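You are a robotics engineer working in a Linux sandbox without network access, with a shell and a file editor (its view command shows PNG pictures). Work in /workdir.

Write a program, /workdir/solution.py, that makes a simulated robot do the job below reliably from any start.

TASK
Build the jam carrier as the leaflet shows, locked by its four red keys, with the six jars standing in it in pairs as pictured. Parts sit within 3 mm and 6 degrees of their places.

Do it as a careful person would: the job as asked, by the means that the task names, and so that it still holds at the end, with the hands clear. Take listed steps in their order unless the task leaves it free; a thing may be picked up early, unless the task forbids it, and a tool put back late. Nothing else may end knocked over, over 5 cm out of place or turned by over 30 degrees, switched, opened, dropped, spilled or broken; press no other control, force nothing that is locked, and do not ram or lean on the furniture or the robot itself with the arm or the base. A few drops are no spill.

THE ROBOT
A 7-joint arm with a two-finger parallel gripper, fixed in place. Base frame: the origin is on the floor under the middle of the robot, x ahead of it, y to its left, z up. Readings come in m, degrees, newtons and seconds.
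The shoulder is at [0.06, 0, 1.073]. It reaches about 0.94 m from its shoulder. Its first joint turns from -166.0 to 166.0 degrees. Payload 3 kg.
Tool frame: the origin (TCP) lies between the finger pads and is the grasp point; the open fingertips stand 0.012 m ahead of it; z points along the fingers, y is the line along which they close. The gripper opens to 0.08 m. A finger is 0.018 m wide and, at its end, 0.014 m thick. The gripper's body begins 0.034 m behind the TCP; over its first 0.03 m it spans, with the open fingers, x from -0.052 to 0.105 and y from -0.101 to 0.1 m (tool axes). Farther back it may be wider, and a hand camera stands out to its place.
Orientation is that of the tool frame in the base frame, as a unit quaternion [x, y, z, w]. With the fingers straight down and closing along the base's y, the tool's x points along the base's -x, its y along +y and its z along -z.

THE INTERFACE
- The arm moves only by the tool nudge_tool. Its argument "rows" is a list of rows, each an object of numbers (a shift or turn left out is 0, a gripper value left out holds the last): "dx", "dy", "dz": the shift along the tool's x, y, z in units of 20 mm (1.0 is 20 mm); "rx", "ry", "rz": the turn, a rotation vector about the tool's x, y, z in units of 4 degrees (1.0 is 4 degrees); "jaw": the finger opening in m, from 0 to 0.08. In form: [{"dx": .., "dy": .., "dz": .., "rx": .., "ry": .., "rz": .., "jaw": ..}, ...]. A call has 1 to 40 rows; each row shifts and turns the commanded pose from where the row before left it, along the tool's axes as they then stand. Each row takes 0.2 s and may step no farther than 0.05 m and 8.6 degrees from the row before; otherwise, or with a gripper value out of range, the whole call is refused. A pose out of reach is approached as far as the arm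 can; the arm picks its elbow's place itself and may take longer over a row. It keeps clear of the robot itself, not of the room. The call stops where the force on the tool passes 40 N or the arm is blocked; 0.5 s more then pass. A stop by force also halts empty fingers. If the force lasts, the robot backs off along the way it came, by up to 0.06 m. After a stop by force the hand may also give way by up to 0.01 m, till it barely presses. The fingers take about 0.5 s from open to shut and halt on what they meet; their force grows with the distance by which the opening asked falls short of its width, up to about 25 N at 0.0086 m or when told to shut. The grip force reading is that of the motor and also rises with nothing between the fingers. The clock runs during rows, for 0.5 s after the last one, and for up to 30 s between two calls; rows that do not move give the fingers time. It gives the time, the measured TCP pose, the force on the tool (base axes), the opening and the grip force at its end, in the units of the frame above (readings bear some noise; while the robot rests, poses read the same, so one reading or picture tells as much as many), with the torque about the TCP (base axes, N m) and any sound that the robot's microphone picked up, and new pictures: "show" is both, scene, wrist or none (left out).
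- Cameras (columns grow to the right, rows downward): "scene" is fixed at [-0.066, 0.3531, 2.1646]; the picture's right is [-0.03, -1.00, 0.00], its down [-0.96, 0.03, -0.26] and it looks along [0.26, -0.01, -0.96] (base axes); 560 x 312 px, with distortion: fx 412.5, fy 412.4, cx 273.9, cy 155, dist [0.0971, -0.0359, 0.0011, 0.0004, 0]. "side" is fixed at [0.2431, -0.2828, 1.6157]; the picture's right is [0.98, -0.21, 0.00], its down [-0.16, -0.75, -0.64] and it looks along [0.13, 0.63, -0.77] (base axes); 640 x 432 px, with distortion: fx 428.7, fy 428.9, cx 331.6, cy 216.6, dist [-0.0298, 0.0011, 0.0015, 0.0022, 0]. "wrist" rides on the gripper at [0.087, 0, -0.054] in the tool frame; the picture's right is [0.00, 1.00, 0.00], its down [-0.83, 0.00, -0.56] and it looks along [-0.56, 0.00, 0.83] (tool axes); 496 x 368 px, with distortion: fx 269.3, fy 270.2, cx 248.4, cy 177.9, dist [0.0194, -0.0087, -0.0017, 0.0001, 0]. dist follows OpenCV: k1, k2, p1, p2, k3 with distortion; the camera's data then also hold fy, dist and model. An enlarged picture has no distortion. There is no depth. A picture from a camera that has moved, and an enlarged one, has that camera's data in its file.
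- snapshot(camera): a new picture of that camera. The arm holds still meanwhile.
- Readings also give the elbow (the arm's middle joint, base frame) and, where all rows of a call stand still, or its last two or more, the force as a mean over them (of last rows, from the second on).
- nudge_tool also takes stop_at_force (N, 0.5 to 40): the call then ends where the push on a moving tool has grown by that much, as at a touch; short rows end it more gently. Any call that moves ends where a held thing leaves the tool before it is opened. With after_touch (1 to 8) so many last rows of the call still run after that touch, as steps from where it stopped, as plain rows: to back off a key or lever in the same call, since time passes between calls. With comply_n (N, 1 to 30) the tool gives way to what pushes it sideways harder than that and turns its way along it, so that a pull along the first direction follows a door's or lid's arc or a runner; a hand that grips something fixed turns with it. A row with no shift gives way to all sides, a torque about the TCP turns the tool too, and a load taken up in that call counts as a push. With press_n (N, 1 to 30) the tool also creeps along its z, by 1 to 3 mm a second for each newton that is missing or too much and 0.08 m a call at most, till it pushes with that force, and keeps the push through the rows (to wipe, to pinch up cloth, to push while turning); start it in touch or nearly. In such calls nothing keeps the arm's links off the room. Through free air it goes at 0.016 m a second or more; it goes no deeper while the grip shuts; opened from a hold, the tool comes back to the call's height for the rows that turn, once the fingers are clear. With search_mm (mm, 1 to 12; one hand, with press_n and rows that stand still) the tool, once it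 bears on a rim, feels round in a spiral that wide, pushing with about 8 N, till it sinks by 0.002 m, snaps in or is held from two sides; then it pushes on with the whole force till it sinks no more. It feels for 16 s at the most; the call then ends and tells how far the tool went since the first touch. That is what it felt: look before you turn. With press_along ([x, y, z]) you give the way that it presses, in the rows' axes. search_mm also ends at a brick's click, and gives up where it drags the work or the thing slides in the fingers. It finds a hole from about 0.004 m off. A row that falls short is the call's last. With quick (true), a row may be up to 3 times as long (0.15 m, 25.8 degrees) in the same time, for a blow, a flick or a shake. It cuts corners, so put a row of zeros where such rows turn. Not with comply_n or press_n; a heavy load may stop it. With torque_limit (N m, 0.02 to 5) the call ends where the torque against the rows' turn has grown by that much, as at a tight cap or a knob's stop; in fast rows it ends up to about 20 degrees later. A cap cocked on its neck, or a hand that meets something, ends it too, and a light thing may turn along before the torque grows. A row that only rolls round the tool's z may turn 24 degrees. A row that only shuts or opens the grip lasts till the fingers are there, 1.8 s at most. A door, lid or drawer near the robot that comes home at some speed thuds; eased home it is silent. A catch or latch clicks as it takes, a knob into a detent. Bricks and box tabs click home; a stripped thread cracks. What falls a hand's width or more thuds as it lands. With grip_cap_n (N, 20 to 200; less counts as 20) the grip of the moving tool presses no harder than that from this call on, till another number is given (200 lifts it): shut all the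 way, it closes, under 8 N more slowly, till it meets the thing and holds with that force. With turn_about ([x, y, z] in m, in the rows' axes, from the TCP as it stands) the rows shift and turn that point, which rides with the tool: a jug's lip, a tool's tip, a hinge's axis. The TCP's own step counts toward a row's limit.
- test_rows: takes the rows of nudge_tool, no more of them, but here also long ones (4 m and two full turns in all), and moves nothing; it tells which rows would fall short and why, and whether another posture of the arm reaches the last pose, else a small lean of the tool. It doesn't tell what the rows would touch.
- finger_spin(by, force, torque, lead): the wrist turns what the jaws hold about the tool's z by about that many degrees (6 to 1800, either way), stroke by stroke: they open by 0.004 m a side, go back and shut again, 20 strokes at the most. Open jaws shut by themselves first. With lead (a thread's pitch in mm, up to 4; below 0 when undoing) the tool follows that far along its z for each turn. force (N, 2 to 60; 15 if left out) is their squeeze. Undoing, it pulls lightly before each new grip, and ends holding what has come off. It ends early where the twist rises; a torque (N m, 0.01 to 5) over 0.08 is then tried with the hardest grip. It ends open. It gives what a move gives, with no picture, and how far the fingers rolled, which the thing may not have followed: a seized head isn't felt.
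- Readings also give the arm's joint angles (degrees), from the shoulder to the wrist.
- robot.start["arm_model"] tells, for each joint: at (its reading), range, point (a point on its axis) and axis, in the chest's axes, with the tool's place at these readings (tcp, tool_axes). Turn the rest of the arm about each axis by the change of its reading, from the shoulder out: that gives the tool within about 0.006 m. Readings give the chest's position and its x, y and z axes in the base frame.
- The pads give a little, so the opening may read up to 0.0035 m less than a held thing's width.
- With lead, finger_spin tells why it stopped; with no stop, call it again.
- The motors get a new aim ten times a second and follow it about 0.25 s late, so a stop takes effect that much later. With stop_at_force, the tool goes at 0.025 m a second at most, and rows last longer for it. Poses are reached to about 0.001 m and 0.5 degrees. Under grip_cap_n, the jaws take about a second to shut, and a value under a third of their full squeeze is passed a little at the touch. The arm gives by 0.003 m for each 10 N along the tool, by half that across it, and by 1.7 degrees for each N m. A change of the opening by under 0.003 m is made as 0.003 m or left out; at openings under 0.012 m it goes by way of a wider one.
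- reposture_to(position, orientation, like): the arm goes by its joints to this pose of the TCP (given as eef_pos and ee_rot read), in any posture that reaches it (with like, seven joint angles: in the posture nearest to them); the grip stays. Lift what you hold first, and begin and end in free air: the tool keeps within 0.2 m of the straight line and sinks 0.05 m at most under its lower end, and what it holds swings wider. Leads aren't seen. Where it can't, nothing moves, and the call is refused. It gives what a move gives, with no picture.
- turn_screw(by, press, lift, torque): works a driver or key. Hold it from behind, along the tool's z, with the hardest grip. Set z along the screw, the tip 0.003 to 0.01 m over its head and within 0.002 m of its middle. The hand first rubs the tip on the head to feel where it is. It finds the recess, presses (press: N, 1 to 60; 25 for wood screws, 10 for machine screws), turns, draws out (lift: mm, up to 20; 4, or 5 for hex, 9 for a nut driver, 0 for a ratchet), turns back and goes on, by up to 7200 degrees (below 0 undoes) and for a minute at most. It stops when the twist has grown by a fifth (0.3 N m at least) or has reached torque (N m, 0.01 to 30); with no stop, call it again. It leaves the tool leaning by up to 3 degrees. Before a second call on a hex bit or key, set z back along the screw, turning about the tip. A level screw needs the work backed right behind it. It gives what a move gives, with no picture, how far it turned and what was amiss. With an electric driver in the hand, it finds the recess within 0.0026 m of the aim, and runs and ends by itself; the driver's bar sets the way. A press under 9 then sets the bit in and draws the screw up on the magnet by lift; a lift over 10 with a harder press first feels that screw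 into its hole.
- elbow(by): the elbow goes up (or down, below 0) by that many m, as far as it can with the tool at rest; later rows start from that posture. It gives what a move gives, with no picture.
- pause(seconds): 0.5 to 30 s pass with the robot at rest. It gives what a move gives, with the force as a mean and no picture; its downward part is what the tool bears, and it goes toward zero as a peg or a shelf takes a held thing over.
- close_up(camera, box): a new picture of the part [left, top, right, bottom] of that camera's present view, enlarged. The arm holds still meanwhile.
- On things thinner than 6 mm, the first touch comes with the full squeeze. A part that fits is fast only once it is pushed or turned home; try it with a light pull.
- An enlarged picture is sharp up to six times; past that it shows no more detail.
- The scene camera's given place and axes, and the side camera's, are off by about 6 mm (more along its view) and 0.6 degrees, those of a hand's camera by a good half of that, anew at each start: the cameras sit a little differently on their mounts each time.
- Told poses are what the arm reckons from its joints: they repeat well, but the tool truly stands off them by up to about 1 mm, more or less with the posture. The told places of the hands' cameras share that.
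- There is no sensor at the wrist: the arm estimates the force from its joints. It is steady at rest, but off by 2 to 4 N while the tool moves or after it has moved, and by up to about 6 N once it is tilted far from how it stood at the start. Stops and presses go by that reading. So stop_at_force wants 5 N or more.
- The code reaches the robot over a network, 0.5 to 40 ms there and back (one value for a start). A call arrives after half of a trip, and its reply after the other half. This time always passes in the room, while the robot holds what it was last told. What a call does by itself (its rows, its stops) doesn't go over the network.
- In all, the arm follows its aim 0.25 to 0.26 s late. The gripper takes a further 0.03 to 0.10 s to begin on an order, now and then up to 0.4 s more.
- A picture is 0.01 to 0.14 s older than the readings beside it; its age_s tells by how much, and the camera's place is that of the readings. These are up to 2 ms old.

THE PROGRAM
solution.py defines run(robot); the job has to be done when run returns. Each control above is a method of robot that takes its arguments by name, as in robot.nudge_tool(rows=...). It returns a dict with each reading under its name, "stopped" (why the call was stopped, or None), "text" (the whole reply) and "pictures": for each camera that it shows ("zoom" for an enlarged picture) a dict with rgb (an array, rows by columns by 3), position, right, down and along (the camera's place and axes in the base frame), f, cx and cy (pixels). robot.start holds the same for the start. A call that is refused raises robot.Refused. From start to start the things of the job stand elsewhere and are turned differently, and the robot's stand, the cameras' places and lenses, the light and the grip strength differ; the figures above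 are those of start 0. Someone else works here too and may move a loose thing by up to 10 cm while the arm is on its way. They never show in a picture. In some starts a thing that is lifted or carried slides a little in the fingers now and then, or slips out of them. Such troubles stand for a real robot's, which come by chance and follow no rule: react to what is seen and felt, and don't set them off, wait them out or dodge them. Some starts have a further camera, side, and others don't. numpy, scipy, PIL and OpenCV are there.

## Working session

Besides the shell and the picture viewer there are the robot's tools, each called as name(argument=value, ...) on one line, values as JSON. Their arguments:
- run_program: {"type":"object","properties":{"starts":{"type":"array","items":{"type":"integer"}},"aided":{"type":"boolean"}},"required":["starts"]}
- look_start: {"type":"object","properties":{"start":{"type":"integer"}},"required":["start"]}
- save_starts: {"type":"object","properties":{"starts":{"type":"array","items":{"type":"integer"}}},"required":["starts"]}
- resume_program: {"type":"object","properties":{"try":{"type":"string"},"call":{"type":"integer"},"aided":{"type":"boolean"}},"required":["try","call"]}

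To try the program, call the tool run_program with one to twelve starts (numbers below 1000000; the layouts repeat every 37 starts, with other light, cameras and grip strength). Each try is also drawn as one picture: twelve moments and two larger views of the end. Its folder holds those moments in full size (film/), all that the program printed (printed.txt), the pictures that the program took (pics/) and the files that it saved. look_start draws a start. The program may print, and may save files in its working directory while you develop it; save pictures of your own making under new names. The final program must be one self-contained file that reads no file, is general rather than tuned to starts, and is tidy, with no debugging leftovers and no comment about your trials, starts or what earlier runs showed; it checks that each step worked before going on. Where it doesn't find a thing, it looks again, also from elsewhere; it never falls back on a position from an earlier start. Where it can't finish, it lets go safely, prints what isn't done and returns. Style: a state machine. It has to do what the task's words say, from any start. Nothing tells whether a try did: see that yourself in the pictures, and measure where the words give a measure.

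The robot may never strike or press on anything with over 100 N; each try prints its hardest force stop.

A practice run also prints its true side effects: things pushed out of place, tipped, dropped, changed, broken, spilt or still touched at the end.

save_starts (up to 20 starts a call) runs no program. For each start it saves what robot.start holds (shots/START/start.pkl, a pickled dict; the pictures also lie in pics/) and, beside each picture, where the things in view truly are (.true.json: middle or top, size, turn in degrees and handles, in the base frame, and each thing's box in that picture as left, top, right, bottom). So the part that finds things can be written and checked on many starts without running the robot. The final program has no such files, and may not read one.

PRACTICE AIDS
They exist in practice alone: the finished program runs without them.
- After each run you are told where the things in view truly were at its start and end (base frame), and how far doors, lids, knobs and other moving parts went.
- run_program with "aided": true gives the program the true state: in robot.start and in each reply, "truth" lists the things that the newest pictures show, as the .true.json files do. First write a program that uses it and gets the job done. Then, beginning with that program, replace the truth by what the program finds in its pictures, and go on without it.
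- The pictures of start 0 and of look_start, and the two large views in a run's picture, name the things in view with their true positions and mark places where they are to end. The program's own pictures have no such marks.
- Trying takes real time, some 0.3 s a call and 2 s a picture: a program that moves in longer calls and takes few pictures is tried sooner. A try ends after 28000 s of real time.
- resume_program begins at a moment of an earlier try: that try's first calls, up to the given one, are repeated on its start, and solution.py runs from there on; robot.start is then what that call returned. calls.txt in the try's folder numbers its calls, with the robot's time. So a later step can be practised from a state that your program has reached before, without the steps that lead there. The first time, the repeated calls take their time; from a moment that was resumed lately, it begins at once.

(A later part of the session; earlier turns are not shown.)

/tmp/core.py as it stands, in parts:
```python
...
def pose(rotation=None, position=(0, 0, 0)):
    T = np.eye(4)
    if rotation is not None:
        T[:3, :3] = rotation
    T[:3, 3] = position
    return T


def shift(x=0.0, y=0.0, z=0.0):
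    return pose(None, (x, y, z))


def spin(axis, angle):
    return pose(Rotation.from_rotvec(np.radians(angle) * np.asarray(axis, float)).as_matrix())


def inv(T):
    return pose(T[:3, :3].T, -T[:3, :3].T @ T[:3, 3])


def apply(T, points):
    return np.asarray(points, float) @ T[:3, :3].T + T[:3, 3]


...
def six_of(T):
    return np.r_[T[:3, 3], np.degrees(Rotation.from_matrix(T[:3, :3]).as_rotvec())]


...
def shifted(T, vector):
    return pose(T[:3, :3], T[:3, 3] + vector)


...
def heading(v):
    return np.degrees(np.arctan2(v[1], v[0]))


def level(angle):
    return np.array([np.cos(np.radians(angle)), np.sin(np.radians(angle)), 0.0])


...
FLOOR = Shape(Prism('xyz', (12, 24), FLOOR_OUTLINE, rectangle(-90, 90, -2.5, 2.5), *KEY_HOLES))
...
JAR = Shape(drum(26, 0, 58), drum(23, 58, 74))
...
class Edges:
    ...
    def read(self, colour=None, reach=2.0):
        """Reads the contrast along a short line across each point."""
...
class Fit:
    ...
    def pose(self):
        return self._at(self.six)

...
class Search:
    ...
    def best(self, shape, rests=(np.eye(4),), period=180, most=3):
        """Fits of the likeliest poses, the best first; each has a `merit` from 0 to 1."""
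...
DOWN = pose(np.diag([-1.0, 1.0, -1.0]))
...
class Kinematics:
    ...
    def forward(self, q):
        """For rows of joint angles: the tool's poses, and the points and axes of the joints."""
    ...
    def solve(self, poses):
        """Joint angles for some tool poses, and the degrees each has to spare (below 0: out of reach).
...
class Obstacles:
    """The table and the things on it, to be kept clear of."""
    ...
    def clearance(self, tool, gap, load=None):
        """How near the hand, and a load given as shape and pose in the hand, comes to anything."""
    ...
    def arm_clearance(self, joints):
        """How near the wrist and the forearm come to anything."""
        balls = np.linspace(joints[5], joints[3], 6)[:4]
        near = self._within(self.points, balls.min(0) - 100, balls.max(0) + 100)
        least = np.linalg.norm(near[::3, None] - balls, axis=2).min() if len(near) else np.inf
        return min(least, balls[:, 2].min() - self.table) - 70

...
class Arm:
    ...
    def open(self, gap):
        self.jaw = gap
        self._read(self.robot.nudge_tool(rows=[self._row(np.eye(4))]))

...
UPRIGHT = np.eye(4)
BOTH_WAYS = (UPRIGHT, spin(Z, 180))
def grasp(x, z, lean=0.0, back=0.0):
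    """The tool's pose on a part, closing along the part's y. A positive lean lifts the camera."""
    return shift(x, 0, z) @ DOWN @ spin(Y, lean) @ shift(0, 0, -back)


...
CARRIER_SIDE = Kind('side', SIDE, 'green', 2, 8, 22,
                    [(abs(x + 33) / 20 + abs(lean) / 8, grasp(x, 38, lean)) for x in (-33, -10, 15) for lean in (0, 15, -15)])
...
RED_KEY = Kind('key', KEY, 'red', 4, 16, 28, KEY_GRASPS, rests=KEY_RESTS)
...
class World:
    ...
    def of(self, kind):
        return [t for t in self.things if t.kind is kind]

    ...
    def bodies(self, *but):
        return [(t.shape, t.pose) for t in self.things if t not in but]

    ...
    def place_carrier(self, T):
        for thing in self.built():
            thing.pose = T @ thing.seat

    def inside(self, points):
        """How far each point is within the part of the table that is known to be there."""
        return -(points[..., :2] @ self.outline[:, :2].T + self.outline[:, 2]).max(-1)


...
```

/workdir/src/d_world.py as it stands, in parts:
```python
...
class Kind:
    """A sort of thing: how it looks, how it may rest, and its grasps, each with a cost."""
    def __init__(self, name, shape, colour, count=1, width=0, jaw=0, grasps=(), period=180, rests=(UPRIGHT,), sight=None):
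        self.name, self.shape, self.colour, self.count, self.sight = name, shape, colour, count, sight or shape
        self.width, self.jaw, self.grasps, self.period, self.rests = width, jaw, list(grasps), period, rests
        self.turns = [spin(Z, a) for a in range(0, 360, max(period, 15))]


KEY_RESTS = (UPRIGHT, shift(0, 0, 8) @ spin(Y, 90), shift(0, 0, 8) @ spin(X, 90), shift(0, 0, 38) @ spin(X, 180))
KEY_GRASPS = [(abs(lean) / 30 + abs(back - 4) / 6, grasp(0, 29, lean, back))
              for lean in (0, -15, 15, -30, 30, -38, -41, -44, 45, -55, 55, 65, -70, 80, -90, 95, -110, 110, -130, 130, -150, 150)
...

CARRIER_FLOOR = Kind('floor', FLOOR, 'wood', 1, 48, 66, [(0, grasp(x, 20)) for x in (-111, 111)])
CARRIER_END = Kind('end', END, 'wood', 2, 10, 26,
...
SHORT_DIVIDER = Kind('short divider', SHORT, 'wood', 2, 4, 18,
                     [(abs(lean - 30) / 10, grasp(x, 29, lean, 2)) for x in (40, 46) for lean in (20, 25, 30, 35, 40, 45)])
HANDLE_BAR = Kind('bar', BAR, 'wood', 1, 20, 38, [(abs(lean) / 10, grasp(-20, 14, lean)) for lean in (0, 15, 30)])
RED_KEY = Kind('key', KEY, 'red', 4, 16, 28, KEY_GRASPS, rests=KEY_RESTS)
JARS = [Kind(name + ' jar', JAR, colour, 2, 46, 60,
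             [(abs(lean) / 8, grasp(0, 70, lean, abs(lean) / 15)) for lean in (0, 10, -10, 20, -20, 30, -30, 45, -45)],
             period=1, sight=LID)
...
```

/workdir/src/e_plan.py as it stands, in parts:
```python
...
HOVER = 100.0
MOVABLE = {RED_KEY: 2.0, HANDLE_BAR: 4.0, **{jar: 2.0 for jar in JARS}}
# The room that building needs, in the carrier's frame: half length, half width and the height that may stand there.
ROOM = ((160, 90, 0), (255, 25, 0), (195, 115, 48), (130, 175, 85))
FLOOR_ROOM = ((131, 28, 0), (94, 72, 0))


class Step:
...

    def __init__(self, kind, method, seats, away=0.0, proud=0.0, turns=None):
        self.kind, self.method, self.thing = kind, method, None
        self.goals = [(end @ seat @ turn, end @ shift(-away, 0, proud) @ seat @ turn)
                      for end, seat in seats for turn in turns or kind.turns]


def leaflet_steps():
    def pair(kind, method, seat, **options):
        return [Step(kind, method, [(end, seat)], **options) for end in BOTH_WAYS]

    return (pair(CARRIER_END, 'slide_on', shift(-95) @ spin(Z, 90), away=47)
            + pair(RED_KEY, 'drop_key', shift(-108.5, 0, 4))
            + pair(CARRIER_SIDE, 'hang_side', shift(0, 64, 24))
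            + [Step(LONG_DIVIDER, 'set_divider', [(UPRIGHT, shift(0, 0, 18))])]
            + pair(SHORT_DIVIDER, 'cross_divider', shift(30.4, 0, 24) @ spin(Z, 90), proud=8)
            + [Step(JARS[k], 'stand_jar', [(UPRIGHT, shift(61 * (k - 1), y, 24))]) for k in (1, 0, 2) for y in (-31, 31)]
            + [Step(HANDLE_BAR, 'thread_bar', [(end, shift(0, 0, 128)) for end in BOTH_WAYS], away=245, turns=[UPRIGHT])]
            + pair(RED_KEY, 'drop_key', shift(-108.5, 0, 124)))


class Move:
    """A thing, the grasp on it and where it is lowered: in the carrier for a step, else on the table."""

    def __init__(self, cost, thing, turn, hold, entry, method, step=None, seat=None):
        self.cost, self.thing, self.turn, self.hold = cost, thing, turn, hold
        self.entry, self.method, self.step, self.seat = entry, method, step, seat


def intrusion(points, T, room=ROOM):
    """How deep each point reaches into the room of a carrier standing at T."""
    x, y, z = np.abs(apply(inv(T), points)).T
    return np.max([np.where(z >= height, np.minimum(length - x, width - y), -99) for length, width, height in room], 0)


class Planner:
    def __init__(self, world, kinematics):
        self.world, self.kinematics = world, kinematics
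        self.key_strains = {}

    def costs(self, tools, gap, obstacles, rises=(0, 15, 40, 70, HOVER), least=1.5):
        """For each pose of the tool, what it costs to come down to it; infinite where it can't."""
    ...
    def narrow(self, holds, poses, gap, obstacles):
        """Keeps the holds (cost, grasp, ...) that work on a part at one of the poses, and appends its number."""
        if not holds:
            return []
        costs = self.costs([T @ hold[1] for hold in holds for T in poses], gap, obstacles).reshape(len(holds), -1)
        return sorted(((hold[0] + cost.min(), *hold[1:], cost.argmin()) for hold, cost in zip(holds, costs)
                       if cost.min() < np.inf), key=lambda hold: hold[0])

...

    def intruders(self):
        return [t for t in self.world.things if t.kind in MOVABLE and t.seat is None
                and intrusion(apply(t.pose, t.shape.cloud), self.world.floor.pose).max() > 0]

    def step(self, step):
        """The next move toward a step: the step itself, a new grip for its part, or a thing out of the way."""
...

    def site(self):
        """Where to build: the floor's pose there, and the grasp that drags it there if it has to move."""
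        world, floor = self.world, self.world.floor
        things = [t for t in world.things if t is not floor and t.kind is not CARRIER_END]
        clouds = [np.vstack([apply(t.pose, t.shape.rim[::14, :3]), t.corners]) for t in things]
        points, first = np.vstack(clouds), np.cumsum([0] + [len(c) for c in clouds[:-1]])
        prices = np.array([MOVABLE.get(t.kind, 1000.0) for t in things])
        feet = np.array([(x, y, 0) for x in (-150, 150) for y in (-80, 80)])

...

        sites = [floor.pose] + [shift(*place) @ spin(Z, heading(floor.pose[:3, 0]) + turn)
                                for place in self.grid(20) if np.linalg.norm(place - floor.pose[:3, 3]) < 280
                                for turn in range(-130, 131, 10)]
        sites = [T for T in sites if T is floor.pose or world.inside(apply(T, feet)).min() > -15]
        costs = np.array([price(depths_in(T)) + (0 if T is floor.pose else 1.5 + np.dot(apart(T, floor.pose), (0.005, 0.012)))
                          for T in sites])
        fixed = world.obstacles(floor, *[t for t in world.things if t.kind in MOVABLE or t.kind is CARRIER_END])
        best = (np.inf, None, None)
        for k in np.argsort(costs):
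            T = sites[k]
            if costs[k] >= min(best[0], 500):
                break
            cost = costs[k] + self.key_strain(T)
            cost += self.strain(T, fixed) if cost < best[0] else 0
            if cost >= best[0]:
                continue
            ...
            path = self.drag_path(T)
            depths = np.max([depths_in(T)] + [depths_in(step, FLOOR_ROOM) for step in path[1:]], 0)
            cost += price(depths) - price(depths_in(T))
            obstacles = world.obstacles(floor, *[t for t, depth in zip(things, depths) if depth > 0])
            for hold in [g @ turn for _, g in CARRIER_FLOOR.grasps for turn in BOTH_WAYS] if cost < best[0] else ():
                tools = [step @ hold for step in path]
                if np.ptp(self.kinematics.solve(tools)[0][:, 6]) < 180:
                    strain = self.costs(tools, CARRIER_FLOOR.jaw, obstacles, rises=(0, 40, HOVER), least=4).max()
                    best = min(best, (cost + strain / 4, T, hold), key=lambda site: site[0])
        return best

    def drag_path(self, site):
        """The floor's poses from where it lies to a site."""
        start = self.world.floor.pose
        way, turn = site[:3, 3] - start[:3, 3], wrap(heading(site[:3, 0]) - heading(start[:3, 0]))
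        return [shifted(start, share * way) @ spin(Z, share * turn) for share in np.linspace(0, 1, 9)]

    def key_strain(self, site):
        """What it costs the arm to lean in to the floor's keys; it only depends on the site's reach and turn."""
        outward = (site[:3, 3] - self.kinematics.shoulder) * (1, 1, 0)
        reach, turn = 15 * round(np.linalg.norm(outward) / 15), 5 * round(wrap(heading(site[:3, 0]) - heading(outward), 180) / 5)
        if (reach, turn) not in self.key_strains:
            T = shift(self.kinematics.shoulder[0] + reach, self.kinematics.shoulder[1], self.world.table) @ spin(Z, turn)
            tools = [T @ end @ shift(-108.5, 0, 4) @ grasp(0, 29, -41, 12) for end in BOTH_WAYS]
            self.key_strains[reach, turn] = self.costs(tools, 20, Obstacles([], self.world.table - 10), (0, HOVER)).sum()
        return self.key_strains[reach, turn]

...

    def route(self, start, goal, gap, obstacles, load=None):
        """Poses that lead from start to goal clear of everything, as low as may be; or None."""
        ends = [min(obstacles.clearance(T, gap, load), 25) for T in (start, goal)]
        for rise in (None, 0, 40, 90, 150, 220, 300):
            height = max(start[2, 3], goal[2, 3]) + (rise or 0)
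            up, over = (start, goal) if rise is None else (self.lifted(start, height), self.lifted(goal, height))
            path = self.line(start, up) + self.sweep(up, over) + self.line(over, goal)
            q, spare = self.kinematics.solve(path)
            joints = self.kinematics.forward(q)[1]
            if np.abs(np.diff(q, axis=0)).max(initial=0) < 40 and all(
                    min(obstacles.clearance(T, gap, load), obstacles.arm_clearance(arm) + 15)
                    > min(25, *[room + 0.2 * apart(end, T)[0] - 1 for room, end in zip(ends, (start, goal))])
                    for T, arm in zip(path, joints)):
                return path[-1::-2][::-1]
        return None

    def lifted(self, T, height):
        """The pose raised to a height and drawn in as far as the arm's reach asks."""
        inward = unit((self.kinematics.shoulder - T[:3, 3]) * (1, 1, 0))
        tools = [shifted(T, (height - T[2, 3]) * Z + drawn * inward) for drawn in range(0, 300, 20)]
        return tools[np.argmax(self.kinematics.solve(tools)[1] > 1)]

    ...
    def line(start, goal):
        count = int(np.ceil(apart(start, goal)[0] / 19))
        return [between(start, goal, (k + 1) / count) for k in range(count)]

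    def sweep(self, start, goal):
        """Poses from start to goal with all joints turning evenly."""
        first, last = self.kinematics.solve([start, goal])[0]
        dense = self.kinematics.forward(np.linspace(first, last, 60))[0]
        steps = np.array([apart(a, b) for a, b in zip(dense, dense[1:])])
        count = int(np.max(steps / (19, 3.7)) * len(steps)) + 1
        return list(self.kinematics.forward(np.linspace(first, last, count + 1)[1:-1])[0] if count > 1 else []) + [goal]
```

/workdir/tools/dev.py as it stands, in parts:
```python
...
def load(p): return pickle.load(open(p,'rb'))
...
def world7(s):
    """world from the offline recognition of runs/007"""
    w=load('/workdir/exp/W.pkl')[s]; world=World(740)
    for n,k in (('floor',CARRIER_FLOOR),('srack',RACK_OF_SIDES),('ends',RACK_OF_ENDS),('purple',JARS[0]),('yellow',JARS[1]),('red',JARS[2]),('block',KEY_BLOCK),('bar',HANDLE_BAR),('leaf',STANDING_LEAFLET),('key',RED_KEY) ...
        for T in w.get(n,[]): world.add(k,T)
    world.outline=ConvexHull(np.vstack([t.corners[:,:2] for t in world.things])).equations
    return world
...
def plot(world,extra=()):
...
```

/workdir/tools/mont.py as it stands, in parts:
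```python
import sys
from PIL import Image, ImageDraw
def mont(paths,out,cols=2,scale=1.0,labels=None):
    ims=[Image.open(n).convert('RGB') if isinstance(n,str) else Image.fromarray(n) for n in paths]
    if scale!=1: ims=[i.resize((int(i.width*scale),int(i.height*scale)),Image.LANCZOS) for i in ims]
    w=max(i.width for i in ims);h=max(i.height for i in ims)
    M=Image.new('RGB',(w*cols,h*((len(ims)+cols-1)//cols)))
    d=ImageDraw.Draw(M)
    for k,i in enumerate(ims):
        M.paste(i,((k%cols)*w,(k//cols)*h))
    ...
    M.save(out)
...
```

View /workdir/pics/m.png

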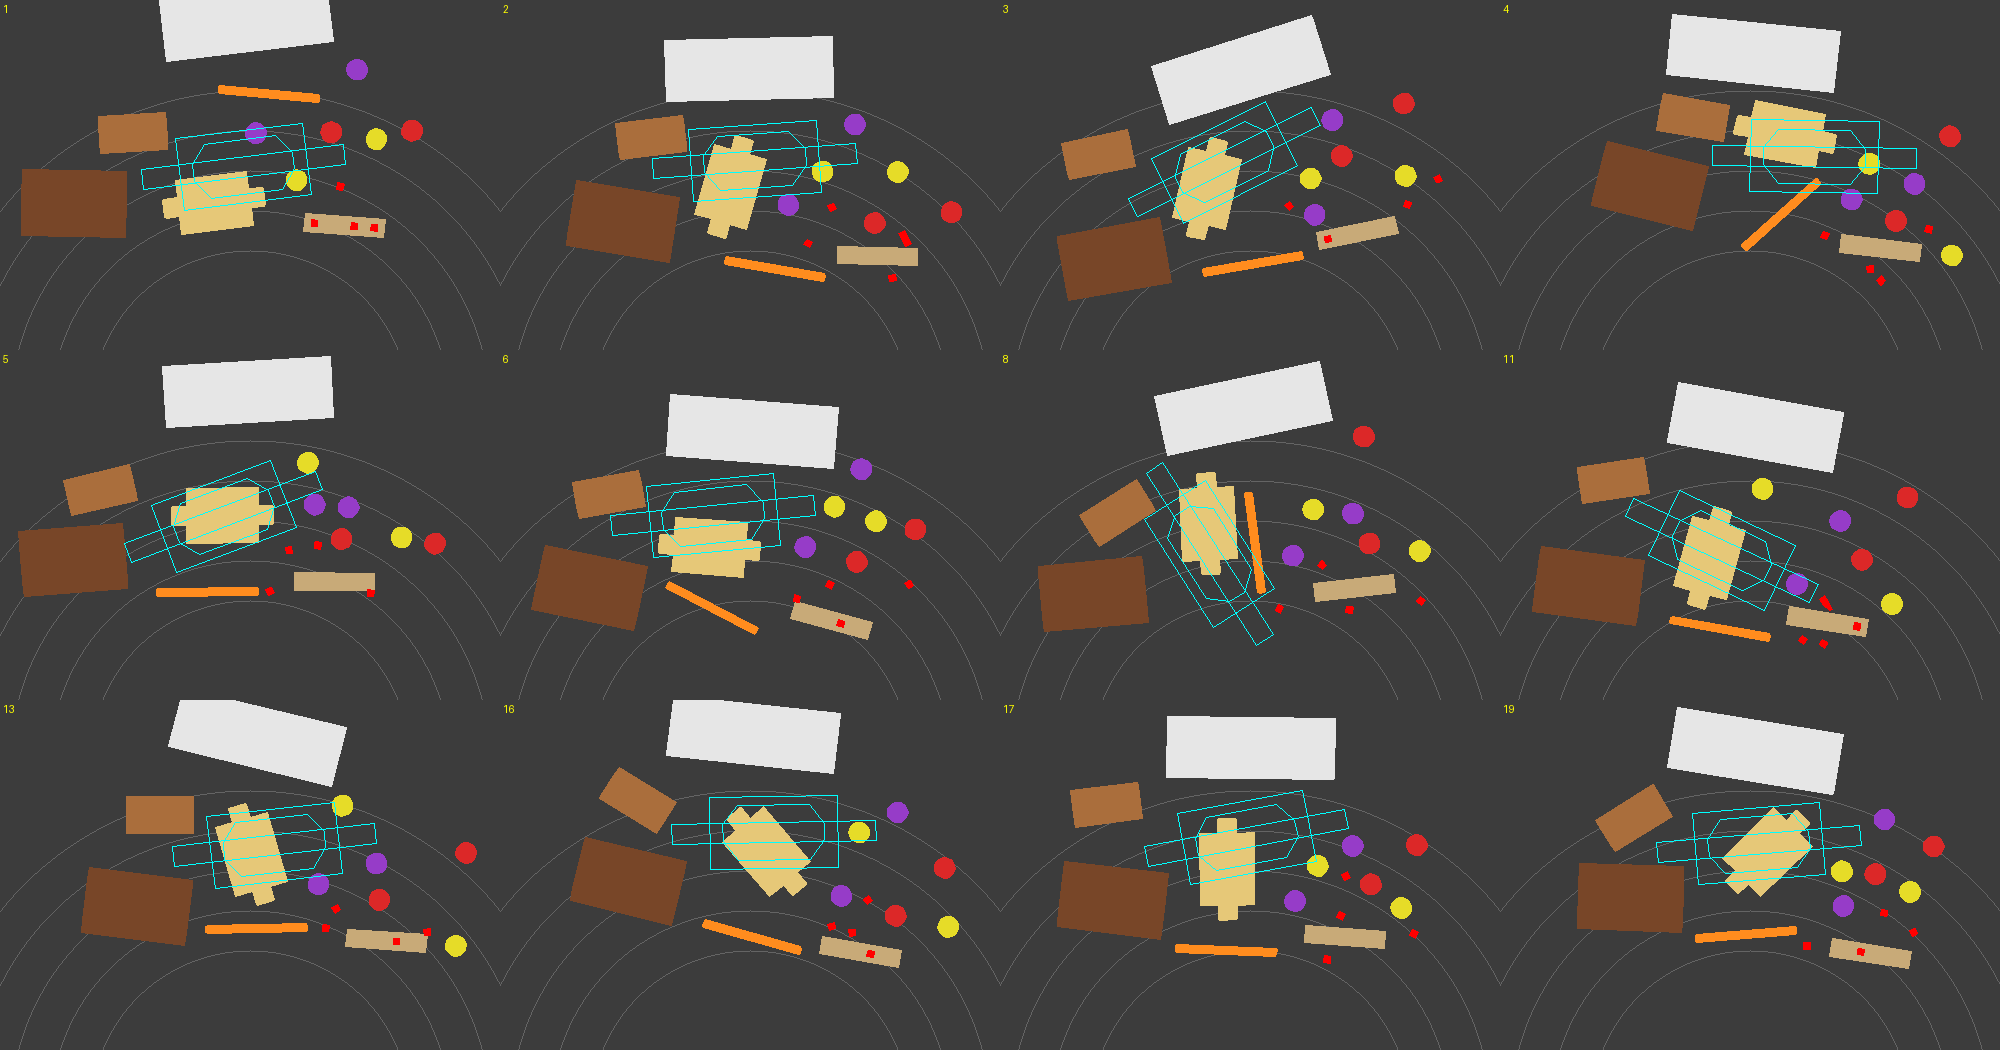

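```bash
cd /workdir && python - <<'E'
s=open('src/e_plan.py').read()
s=s.replace('''ROOM = ((160, 90, 0), (255, 25, 0), (195, 115, 48), (130, 175, 85))
''','''ROOM = ((160, 90, 0), (255, 25, 0), (195, 115, 48), (130, 175, 85))
LATE_ROOM = ((140, 90, 0), (130, 175, 85))
''')
s=s.replace('''    def __init__(self, kind, method, seats, away=0.0, proud=0.0, turns=None):
        self.kind, self.method, self.thing = kind, method, None
''','''    def __init__(self, kind, method, seats, away=0.0, proud=0.0, turns=None, room=LATE_ROOM):
        self.kind, self.method, self.room, self.thing = kind, method, room, None
''')
s=s.replace("away=47)","away=47, room=ROOM)").replace("shift(-108.5, 0, 4))\n            + pair(CARRIER_SIDE","shift(-108.5, 0, 4), room=ROOM)\n            + pair(CARRIER_SIDE")
s=s.replace('''    def __init__(self, cost, thing, turn, hold, entry, method, step=None, seat=None):
        self.cost, self.thing, self.turn, self.hold = cost, thing, turn, hold
''','''    def __init__(self, thing, turn, hold, entry, method, step=None, seat=None):
        self.thing, self.turn, self.hold = thing, turn, hold
''')
s=s.replace("def intrusion(points, T, room=ROOM):","def intrusion(points, T, room):")
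s=s.replace("""        self.key_strains = {}
""","""        self.key_strains = {}
        self.site, self.room, self.lane = None, ROOM, []
""")
a=s.index('    def intruders(self):'); b=s.index('    def site(self):')
s=s[:a]+'''    def next_move(self, step, may_drag):
        """What to do next toward a step: clear the site, drag the floor there, regrip the part or build it in."""
        world = self.world
        self.site, hold = self.best_site() if may_drag else (world.floor.pose, None)
        self.room, path = step.room, [] if hold is None else self.drag_path(self.site)
        self.lane = [apply(T, FLOOR.cloud[::5]) for T in path]
        for thing in self.movable():
            points = apply(thing.pose, thing.shape.cloud)
            if max([intrusion(points, self.site, self.room).max() - (0 if may_drag else 8)]
                   + [intrusion(points, T, FLOOR_ROOM).max() for T in path[1:]]) > 0:
                move = self.aside(thing) or self.make_room(thing)
                if move or hold is not None:
                    return move
        return self.build(step) if hold is None else Move(world.floor, UPRIGHT, hold, self.site, 'drag')

    def movable(self):
        return [t for t in self.world.things if t.kind in MOVABLE and t.seat is None]

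    def build(self, step):
        world, kind = self.world, step.kind
        loose = [t for t in world.of(kind) if t.seat is None]
        arrivals = self.narrow(kind.grasps, [world.floor.pose @ entry for _, entry in step.goals], kind.width + 6,
                               world.obstacles(*loose))
        options = [(cost + np.linalg.norm(thing.middle - self.kinematics.shoulder) / 100, thing, hold, goal, turn)
                   for thing in loose
                   for cost, hold, goal, turn in self.picks(arrivals, kind, thing.pose, world.obstacles())[:1]]
        if options:
            _, thing, hold, goal, turn = min(options, key=lambda option: option[0])
            seat, entry = step.goals[goal]
            return Move(thing, kind.turns[turn], hold, entry, step.method, step, seat)
        loose.sort(key=lambda t: -t.pose[2, 2])
        for attempt, thing in itertools.product((self.aside, self.make_room), loose if arrivals else ()):
            move = attempt(thing, arrivals)
            if move:
                return move
        return None

    def grid(self, pitch):
        """Places on the table within easy reach."""
        span = np.arange(-760, 761, pitch)
        places = np.array([(x, y, 0) for x in span for y in span if 330 < np.hypot(x, y) < 750], float)
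        places += np.r_[self.kinematics.shoulder[:2], self.world.table]
        return places[self.world.inside(places) > 0]

    def spots(self, thing, rest, avoid):
        """Poses on free parts of the table, outside the room of the site, the roomiest first."""
        world = self.world
        others = np.vstack([apply(T, shape.cloud[::3]) for shape, T in world.bodies(thing)] + self.lane + list(avoid))
        tree = cKDTree(others[:, :2])
        places = self.grid(25)
        places = places[tree.query(places[:, :2])[0] > 25]
        centred = shift(*-apply(rest, thing.shape.middle)[:2]) @ rest
        outline = apply(centred, thing.shape.cloud[::9])
        ranked = []
        for yaw in range(0, 360 if thing.kind is RED_KEY else thing.kind.period, 30):
            points = apply(spin(Z, yaw), outline) + places[:, None]
            flat = points.reshape(-1, 3)
            room = tree.query(flat[:, :2])[0].reshape(len(places), -1).min(1)
            depth = intrusion(flat, self.site, self.room).reshape(len(places), -1).max(1)
            free = (room > 14) & (depth < -8) & (world.inside(points).min(1) > -10)
            cost = 0.05 * np.linalg.norm(places - thing.middle, axis=1) - np.minimum(room, 90)
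            ranked += [(cost[k], shift(*places[k]) @ spin(Z, yaw) @ centred) for k in np.flatnonzero(free)]
        return [T for _, T in sorted(ranked, key=lambda spot: spot[0])][:150]

    def aside(self, thing, onward=None, avoid=(), ignoring=()):
        """A move that sets a thing on a free spot, from where one of the holds `onward` can take it.

        A key that can't be stood up in one move is laid down first.
        """
        world, kind = self.world, thing.kind
        grasps = kind.grasps + [(cost + 1, spin(Z, 90) @ hold) for cost, hold in kind.grasps if kind is RED_KEY]
        picks = self.picks(grasps, kind, thing.pose, world.obstacles(*ignoring))
        obstacles, bare, gap = world.obstacles(thing, *ignoring), Obstacles([], 0), kind.width + 10
        for rest in kind.rests[:3 if onward is None or thing.pose[2, 2] < -0.5 else 1]:
            holds = [hold for hold in picks if any(bare.clearance(rest @ turn @ hold[1], gap) > 1.5 for turn in BOTH_WAYS)]
            for spot in self.spots(thing, rest, avoid) if holds else ():
                if rest is UPRIGHT and onward is not None and not self.picks(onward[:8], kind, spot, obstacles):
                    continue
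                for _, hold, turn, end in self.narrow(holds[:8], [spot @ T for T in kind.turns], gap, obstacles)[:1]:
                    return Move(thing, kind.turns[turn], hold, spot @ kind.turns[end], 'set_down')
        return None

    def make_room(self, thing, onward=None):
        """A move that takes away something that keeps the hand from this thing."""
        near = sorted((t for t in self.movable() if t is not thing),
                      key=lambda t: np.linalg.norm(apply(t.pose, t.shape.cloud) - thing.middle, axis=1).min())[:4]
        ring = np.array([thing.middle + r * level(a) for r in (50, 100) for a in range(0, 360, 20)])
        for group in [g for size in (1, 2, 3) for g in itertools.combinations(near, size)]:
            for blocker in group if self.aside(thing, onward, ignoring=group) else ():
                move = self.aside(blocker, avoid=[ring])
                if move:
                    return move
        return None

'''+s[b:]
s=s.replace("    def site(self):","    def best_site(self):")
s=s.replace("best = (np.inf, None, None)","best = (np.inf, floor.pose, None)").replace("""key=lambda site: site[0])
        return best
""","""key=lambda site: site[0])
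        return best[1:]
""")
open('src/e_plan.py','w').write(s)
E
cat > /tmp/p4.py <<'E'
import sys; sys.path.insert(0,'/workdir/tools')
from dev import *
ims=[]; verbose=len(sys.argv)>2
for s in eval(sys.argv[1]):
    world=world7(s); K=Kinematics(load(f'/workdir/shots/{s}/start.pkl')); P=Planner(world,K); steps=leaflet_steps(); drag=True; line=f'{s}: '; t0=time.time()
    tool=shift(*world.floor.pose[:3,3]*(0.8,0.8,0)+1100*Z)@spin(Z,heading(world.floor.pose[:3,3]))@DOWN; extra=[]
    for n in range(40):
        if not steps: break
        t=time.time(); m=P.next_move(steps[0],drag)
        if m is None: line+=f' FAIL({steps[0].kind.name})'; steps.pop(0); continue
        th=m.thing; pick=th.pose@m.turn@m.hold; entry=m.entry if m.step is None else world.floor.pose@m.entry; place=entry@m.hold
        r1=P.route(tool,shifted(pick,HOVER*Z),th.kind.jaw,world.obstacles())
        r2=[1] if m.method=='drag' else P.route(shifted(pick,HOVER*Z),shifted(place,HOVER*Z),th.kind.width,world.obstacles(th),(th.shape,inv(m.hold)))
        h=m.hold; lean=np.degrees(np.arccos(np.clip(-h[2,2],-1,1)))
        if m.step is None: line+=f' [{m.method} {th.kind.name} {lean:.0f}]'
        elif lean>1 and m.method not in('drop_key','cross_divider') or verbose: line+=f' {th.kind.name}@{lean:.0f}'
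        else: line+='.'
        if r1 is None: line+='!R1'
        if r2 is None: line+='!R2'
        if verbose: print(m.method,th.kind.name,np.round(six_of(inv(DOWN)@pose(h[:3,:3]))[3:]),np.round(h[:3,3]),'t %.1f'%(time.time()-t),r1 and (len(r1),round(max(T[2,3] for T in r1))),r2 and len(r2),np.round(K.solve([pick,place])[1]),'clear %.1f'%world.obstacles(th).clearance(place,th.kind.width+6))
        if m.method=='drag': world.place_carrier(m.entry); drag=False
        elif m.step is None: th.pose=m.entry; extra.append((th.shape,th.pose))
        else: th.seat=m.seat; th.pose=world.floor.pose@m.seat; steps.pop(0); drag=False
        tool=shifted(th.pose@m.hold,HOVER*Z)
    print(line,'t %.0f'%(time.time()-t0),flush=True)
    w=world7(s); ims.append(plot(w,extra+[(FLOOR,world.floor.pose)]))
mont(ims,'/workdir/pics/m.png',4,labels=[str(s) for s in eval(sys.argv[1])])
E
timeout 550 python /tmp/p4.py [3] v
```

```text
set_down quince jar [0. 0. 0.] [ 0.  0. 70.] t 3.9 (11, 1094) 5 [58. 28.] clear 30.0
drag floor [0. 0. 0.] [-111.    0.   20.] t 2.2 (21, 910) 1 [49. 52.] clear 8.0
slide_on end [0. 0. 0.] [  0.   0. 152.] t 0.3 (13, 1001) 15 [54. 20.] clear 30.0
slide_on end [0. 0. 0.] [  0.   0. 152.] t 0.3 (42, 1000) 17 [20. 55.] clear 30.0
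drop_key key [  0. -38.   0.] [-7.  0. 38.] t 0.5 (16, 984) 11 [47. 38.] clear 1.5
drop_key key [  0. -38.   0.] [-7.  0. 38.] t 1.1 (14, 882) None [44. 30.] clear 1.5
hang_side side [0. 0. 0.] [-33.   0.  38.] t 1.0 (8, 886) None [18. 53.] clear 10.7
hang_side side [0. 0. 0.] [-33.   0.  38.] t 0.6 (13, 942) 28 [47. 45.] clear 10.7
set_divider long divider [0. 0. 0.] [24.  0. 35.] t 0.6 (26, 948) None [39. 52.] clear 3.4
stand_jar quince jar [0. 0. 0.] [ 0.  0. 70.] t 1.4 (11, 911) 17 [28. 63.] clear 8.9
stand_jar quince jar [ 0. 20.  0.] [ 0.  0. 71.] t 1.1 (28, 934) 19 [33. 63.] clear 7.7
stand_jar damson jar [ 0. 10.  0.] [ 0.  0. 71.] t 1.8 (21, 933) None [36. 61.] clear 8.3
stand_jar damson jar [ 0. 10.  0.] [ 0.  0. 71.] t 0.9 (10, 975) 13 [47. 56.] clear 1.6
stand_jar tomato jar [ 0. 10.  0.] [ 0.  0. 71.] t 1.5 (19, 975) None [55. 56.] clear 8.3
set_down tomato jar [ 0. 20.  0.] [ 0.  0. 71.] t 1.5 (35, 979) 20 [15. 16.] clear 30.0
stand_jar tomato jar [ 0. 10.  0.] [ 0.  0. 71.] t 1.0 (22, 911) 44 [19. 33.] clear 1.6
thread_bar bar [0. 0. 0.] [-20.   0.  14.] t 0.1 (27, 933) 15 [16. 39.] clear 30.0
drop_key key [ 0. 45.  0.] [ 8.  0. 37.] t 0.5 (36, 980) 16 [42. 34.] clear 2.2
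drop_key key [ 0. 45.  0.] [ 8.  0. 37.] t 0.4 (30, 990) 13 [34. 58.] clear 2.2
3:  [set_down quince jar 0] [drag floor 0] end@0 end@0 key@38 key@38!R2 side@0!R2 side@0 long divider@0!R2 FAIL(short divider) FAIL(short divider) quince jar@0 quince jar@20 damson jar@10!R2 damson jar@10 tomato jar@10!R2 [set_down tomato jar 20] tomato jar@10 bar@0 key@45 key@45 t 21
```

```bash
cd /workdir && cat > /tmp/p5.py <<'E'
import sys; sys.path.insert(0,'/workdir/tools')
from dev import *
steps=leaflet_steps()
def built(idx): return Obstacles([(FLOOR,UPRIGHT)]+[(steps[i].kind.shape,steps[i].goals[0][0]) for i in idx],0)
def cl(o,T,gap): return min(o.clearance(shifted(T,r*Z),gap) for r in (0,15,40,70,100))
o=built([0,1]); print('low key: rows lean, cols (x,z)')
xz=[(-6,36),(-8,36),(-10,36),(-12,36),(-8,38),(-10,38),(-12,38),(-8,40),(-10,40)]
print(xz)
for lean in (-34,-36,-38,-40,-42,-44): print(lean,np.array([cl(o,shift(-108.5,0,4)@grasp(x,z,lean),22) for x,z in xz]),np.array([Obstacles([],0).clearance(grasp(0,z,lean),28) for z in (36,38,40)]))
o=built([0,1,2,3,4,5,6]); print('short: rows lean, cols x; proud 0, 8, 14')
for lean in (0,20,30,40,50,60,-20,-30,-40,-50):
    print(lean,*[np.array([cl(o,shift(30.4,0,24+p)@spin(Z,90)@grasp(x*np.sign(lean+.1),30,lean,2),10) for x in (25,35,40,46)]) for p in (0,8,14)])
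print('jars')
for name,order in (('mid first',[9,10,11,12,13,14]),('outer first',[11,12,13,14,9,10])):
    done=list(range(9))
    for i in order:
        o=built(done); r=[]
        for lean in (0,10,-10,20):
            c=[cl(o,steps[i].goals[0][0]@spin(Z,a)@grasp(0,71,lean),51) for a in range(0,360,5)]
            r.append('%d: %.1f@%d n%d'%(lean,max(c),5*np.argmax(c),(np.array(c)>3).sum()))
        print(name,i,r); done.append(i)
E
python /tmp/p5.py
```

```text
low key: rows lean, cols (x,z)
[(-6, 36), (-8, 36), (-10, 36), (-12, 36), (-8, 38), (-10, 38), (-12, 38), (-8, 40), (-10, 40)]
-34 [-2.11 -0.99  0.55  1.05 -0.48  1.18  2.86 -0.67  0.58] [15.41 17.41 19.41]
-36 [-0.36  0.96  1.03  1.26  1.12  2.97  3.1   1.16  2.98] [12. 14. 16.]
-38 [0.33 1.05 1.01 1.23 2.02 3.01 3.08 2.02 4.02] [ 8.63 10.63 12.63]
-40 [-0.08  1.04  1.09  1.04  1.97  3.05  3.03  1.93  3.91] [5.29 7.29 9.29]
-42 [0.03 1.11 1.25 1.11 1.78 3.13 3.08 1.78 3.78] [1.99 3.99 5.99]
-44 [-0.17  1.13  1.12  1.12  1.76  3.12  3.12  1.69  3.69] [-1.28  0.72  2.72]
short: rows lean, cols x; proud 0, 8, 14
0 [-25.99 -25.78 -22.88 -18.03] [-25.64 -23.74 -20.59 -16.38] [-25.98 -22.14 -18.35 -14.59]
20 [-15.8   -9.38  -7.85  -5.13] [-14.08  -7.59  -7.34  -3.09] [-12.34  -7.82  -5.44  -1.82]
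30 [-9.14 -7.57 -4.5  -3.86] [-7.92 -5.01 -2.49 -2.38] [-7.99 -3.63 -0.74  0.68]
40 [-7.91 -2.73 -5.46 -5.46] [-7.93 -0.89 -0.32 -3.78] [-6.12  1.29  3.54 -1.06]
50 [-6.08 -6.56 -7.41 -7.9 ] [-4.   -0.65 -2.49 -3.46] [-2.11  4.04  0.82 -3.01]
60 [-7.94 -7.68 -7.41 -7.64] [-5.24 -5.24 -5.05 -5.05] [-1.23 -1.23 -1.23 -4.12]
-20 [-15.8   -9.38  -7.85  -5.13] [-14.08  -7.59  -7.34  -3.09] [-12.34  -7.82  -5.44  -1.82]
-30 [-9.14 -7.57 -4.5  -3.86] [-7.92 -5.01 -2.49 -2.38] [-7.99 -3.63 -0.74  0.68]
-40 [-7.91 -2.73 -5.46 -5.46] [-7.93 -0.89 -0.32 -3.78] [-6.12  1.29  3.54 -1.06]
-50 [-6.02 -6.56 -7.41 -7.41] [-4.   -0.65 -2.49 -3.46] [-2.11  4.04  0.82 -3.01]
jars
mid first 9 ['0: 13.0@25 n10', '10: 12.0@40 n18', '-10: 11.6@20 n10', '20: 11.4@135 n32']
mid first 10 ['0: 3.2@325 n2', '10: 5.8@320 n4', '-10: 3.5@45 n2', '20: 8.1@315 n6']
mid first 11 ['0: -0.6@350 n0', '10: 8.8@350 n8', '-10: -5.2@195 n0', '20: 10.7@0 n8']
mid first 12 ['0: -0.7@5 n0', '10: 2.0@30 n0', '-10: -5.2@165 n0', '20: 1.5@30 n0']
mid first 13 ['0: -0.6@190 n0', '10: 8.8@190 n8', '-10: -5.2@345 n0', '20: 10.7@185 n8']
mid first 14 ['0: -0.7@175 n0', '10: 2.0@150 n0', '-10: -5.2@15 n0', '20: 1.5@150 n0']
outer first 11 ['0: -0.6@350 n0', '10: 8.8@350 n8', '-10: -5.2@195 n0', '20: 10.7@0 n8']
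outer first 12 ['0: -0.7@5 n0', '10: 2.0@30 n0', '-10: -5.2@165 n0', '20: 1.5@30 n0']
outer first 13 ['0: -0.6@190 n0', '10: 8.8@190 n8', '-10: -5.2@345 n0', '20: 10.7@185 n8']
outer first 14 ['0: -0.7@175 n0', '10: 2.0@150 n0', '-10: -5.2@15 n0', '20: 1.5@150 n0']
outer first 9 ['0: 13.0@25 n10', '10: 11.7@165 n18', '-10: 11.6@20 n10', '20: 10.7@25 n32']
outer first 10 ['0: 3.2@325 n2', '10: 5.8@320 n4', '-10: 3.5@45 n2', '20: 7.0@225 n6']
```

```bash
cd /workdir && python - <<'E'
s=open('src/d_world.py').read()
a=s.index('KEY_GRASPS = '); b=s.index('CARRIER_FLOOR = ')
s=s[:a]+'''KEY_GRASPS = ([(0, grasp(x, z, lean)) for x, z, lean in ((-5, 34, 0), (-6, 35, -20), (-8, 38, -41), (-10, 38, -38))]
              + [(1 + abs(lean) / 60 + back / 6, grasp(0, 29, lean, back))
                 for lean in (0, -20, 20, -35, 35, 45, -50, 55, -65, 70, -80, -90, 90, -110, 110, -130, 130, -150, 150)
                 for back in (4, 8, 12)])

'''+s[b:]
s=s.replace("[(abs(lean - 30) / 10, grasp(x, 29, lean, 2)) for x in (40, 46) for lean in (20, 25, 30, 35, 40, 45)]",
            "[(0, grasp(x, 39, lean)) for x in (35, 38, 41) for lean in (38, 42, 46, 50)]")
s=s.replace("max(period, 15)","max(period, 10)")
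s=s.replace("grasp(0, 70, lean, abs(lean) / 15)) for lean in (0, 10, -10, 20, -20, 30, -30, 45, -45)]","grasp(0, 71, lean, abs(lean) / 20)) for lean in (0, 8, 15, -15, 22, 30, -30, 45, -45)]")
s=s.replace("JARS = [Kind(name + ' jar', JAR, colour, 2, 46, 60,\n             [(abs(lean) / 8,","JARS = [Kind(name + ' jar', JAR, colour, 2, 46, 60,\n             [(abs(lean) / 15,")
open('src/d_world.py','w').write(s)
s=open('src/e_plan.py').read()
s=s.replace("shift(-108.5, 0, 4), room=ROOM)","shift(-108.5, 0, 4), proud=4, room=ROOM)").replace("pair(RED_KEY, 'drop_key', shift(-108.5, 0, 124)))","pair(RED_KEY, 'drop_key', shift(-108.5, 0, 124), proud=4))")
s=s.replace("grasp(0, 29, -41, 12)","grasp(-8, 42, -41)").replace("kind.width + 6,\n                               world.obstacles(*loose))","kind.width + 5,\n                               world.obstacles(*loose))")
a=s.index('    def route('); b=s.index('    def lifted(')
s=s[:a]+'''    def route(self, start, goal, gap, obstacles, load=None):
        """Poses that lead from start to goal clear of everything, as low as may be; or None."""
        def room(T):
            return obstacles.clearance(T, gap, load)

        for rise in (None, 0, 40, 90, 150, 220, 300):
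            height = max(start[2, 3], goal[2, 3]) + (rise or 0)
            up, over = (start, goal) if rise is None else (self.lifted(start, height), self.lifted(goal, height))
            ascent, across, descent = self.line(start, up), self.sweep(up, over), self.line(over, goal)
            path = ascent + across + descent
            q, spare = self.kinematics.solve(path)
            needs = [min(room(start) - 1.5, 20)] * len(ascent) + [22] * len(across) + [min(room(goal) - 1.5, 20)] * len(descent)
            if np.abs(np.diff(q[:, 6])).max(initial=0) < 60 and all(
                    room(T) > need and obstacles.arm_clearance(joints) > 5
                    for T, need, joints in zip(path, needs, self.kinematics.forward(q)[1])):
                return [leg[-1::-2][::-1] for leg in (ascent, across, descent)]
        return None

'''+s[b:]
open('src/e_plan.py','w').write(s)
E
sed -i 's/r1 and (len(r1),round(max(T\[2,3\] for T in r1))),r2 and len(r2)/r1 and round(max(T[2,3] for T in sum(r1,[]))),r2 and len(r2)/; s/width+6/width+5/' /tmp/p4.py; timeout 550 python /tmp/p4.py [3] v | cut -c1-150; timeout 500 python /tmp/p4.py STARTS
```

```text
set_down quince jar [0. 0. 0.] [ 0.  0. 71.] t 4.7 1096 3 [58. 28.] clear 30.0
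drag floor [0. 0. 0.] [-111.    0.   20.] t 2.3 911 1 [49. 52.] clear 8.0
slide_on end [0. 0. 0.] [  0.   0. 152.] t 0.3 1001 3 [54. 20.] clear 30.0
slide_on end [0. 0. 0.] [  0.   0. 152.] t 0.3 1000 3 [20. 55.] clear 30.0
drop_key key [  0. -38.   0.] [-10.   0.  38.] t 0.6 984 3 [47. 38.] clear 4.1
drop_key key [  0. -38.   0.] [-10.   0.  38.] t 0.9 922 3 [44. 29.] clear 4.1
hang_side side [0. 0. 0.] [-33.   0.  38.] t 1.0 926 3 [18. 53.] clear 10.7
hang_side side [0. 0. 0.] [-33.   0.  38.] t 0.5 942 3 [47. 45.] clear 10.7
set_divider long divider [0. 0. 0.] [24.  0. 35.] t 0.5 948 3 [39. 52.] clear 3.4
cross_divider short divider [ 0. 50.  0.] [35.  0. 39.] t 0.6 985 3 [27. 20.] clear 5.7
cross_divider short divider [ 0. 50.  0.] [35.  0. 39.] t 0.5 967 3 [53. 32.] clear 5.7
stand_jar quince jar [0. 0. 0.] [ 0.  0. 71.] t 2.6 967 3 [28. 63.] clear 13.0
stand_jar quince jar [0. 8. 0.] [ 0.  0. 71.] t 2.0 934 3 [49. 62.] clear 6.3
stand_jar damson jar [0. 8. 0.] [ 0.  0. 71.] t 2.3 932 3 [44. 60.] clear 6.9
stand_jar damson jar [0. 8. 0.] [ 0.  0. 71.] t 1.3 937 3 [29. 57.] clear 2.1
stand_jar tomato jar [0. 8. 0.] [ 0.  0. 71.] t 2.0 936 3 [58. 63.] clear 6.9
set_down tomato jar [ 0. 22.  0.] [ 0.  0. 72.] t 1.9 937 3 [14. 17.] clear 30.0
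stand_jar tomato jar [0. 8. 0.] [ 0.  0. 71.] t 1.2 911 3 [35. 29.] clear 1.9
thread_bar bar [0. 0. 0.] [-20.   0.  14.] t 0.1 934 3 [16. 39.] clear 30.0
drop_key key [0. 0. 0.] [-5.  0. 34.] t 0.5 976 3 [42. 67.] clear 4.5
drop_key key [0. 0. 0.] [-5.  0. 34.] t 0.5 996 3 [32. 39.] clear 4.5
3:  [set_down quince jar 0] [drag floor 0] end@0 end@0 key@38 key@38 side@0 side@0 long divider@0 short divider@50 short divider@50 quince jar@0 quinc
1:  [set_down damson jar 0] [set_down quince jar 0] [drag floor 0].. [set_down key 20]. [set_down key 20]....... quince jar@8 damson jar@8 [set_down damson jar 45] damson jar@8 tomato jar@8 tomato jar@8... t 34
2:  [set_down damson jar 0] [set_down quince jar 0] [drag floor 0]... [set_down key 20].....!R2.!R1. quince jar@8 damson jar@8 damson jar@8 tomato jar@8 tomato jar@8.. [set_down key 38]. t 37
3:  [set_down quince jar 0] [drag floor 0].......... quince jar@8 damson jar@8 damson jar@8 tomato jar@8 [set_down tomato jar 22] tomato jar@8... t 26
4:  [set_down damson jar 0] [set_down quince jar 0] [set_down bar 0] [drag floor 0]... [set_down key 0]....... quince jar@8 damson jar@8 damson jar@8 tomato jar@8 [set_down tomato jar 15] tomato jar@8 FAIL(bar). FAIL(key) t 41
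5:  [drag floor 0]. end@10. [set_down key 0]....... quince jar@8 damson jar@8 damson jar@8 tomato jar@8 tomato jar@8 FAIL(bar).. t 23
6:  [drag floor 0]........!R2.. quince jar@8 damson jar@8 damson jar@8 tomato jar@8 tomato jar@8 FAIL(bar).. t 25
8:  [set_down bar 0] [drag floor 0].......... quince jar@8 damson jar@8 damson jar@8 tomato jar@8 [set_down tomato jar 22] tomato jar@8... t 32
11:  [set_down damson jar 0] [drag floor 0]. end@10........ quince jar@8 damson jar@8 damson jar@8 tomato jar@8 tomato jar@8 FAIL(bar).. t 31
13:  [set_down damson jar 0] [set_down quince jar 0] [drag floor 0]. end@10 [set_down key 0]. [set_down key 0]....... quince jar@8 damson jar@8 damson jar@8 tomato jar@8 [set_down tomato jar 15] tomato jar@8 FAIL(bar).. t 39
16:  [set_down quince jar 0] [drag floor 0] end@10 end@20. [set_down key 20].....!R2.!R1. quince jar@8 damson jar@8 damson jar@8 tomato jar@8 tomato jar@8 FAIL(bar).. t 28
17:  [set_down quince jar 0] [drag floor 0] end@30 FAIL(end)......!R2.!R1.. damson jar@8 damson jar@8..... t 33
19:  [set_down quince jar 0] [drag floor 0]. end@45.......!R2. quince jar@8 damson jar@8 damson jar@8 tomato jar@8 tomato jar@8... t 30
```

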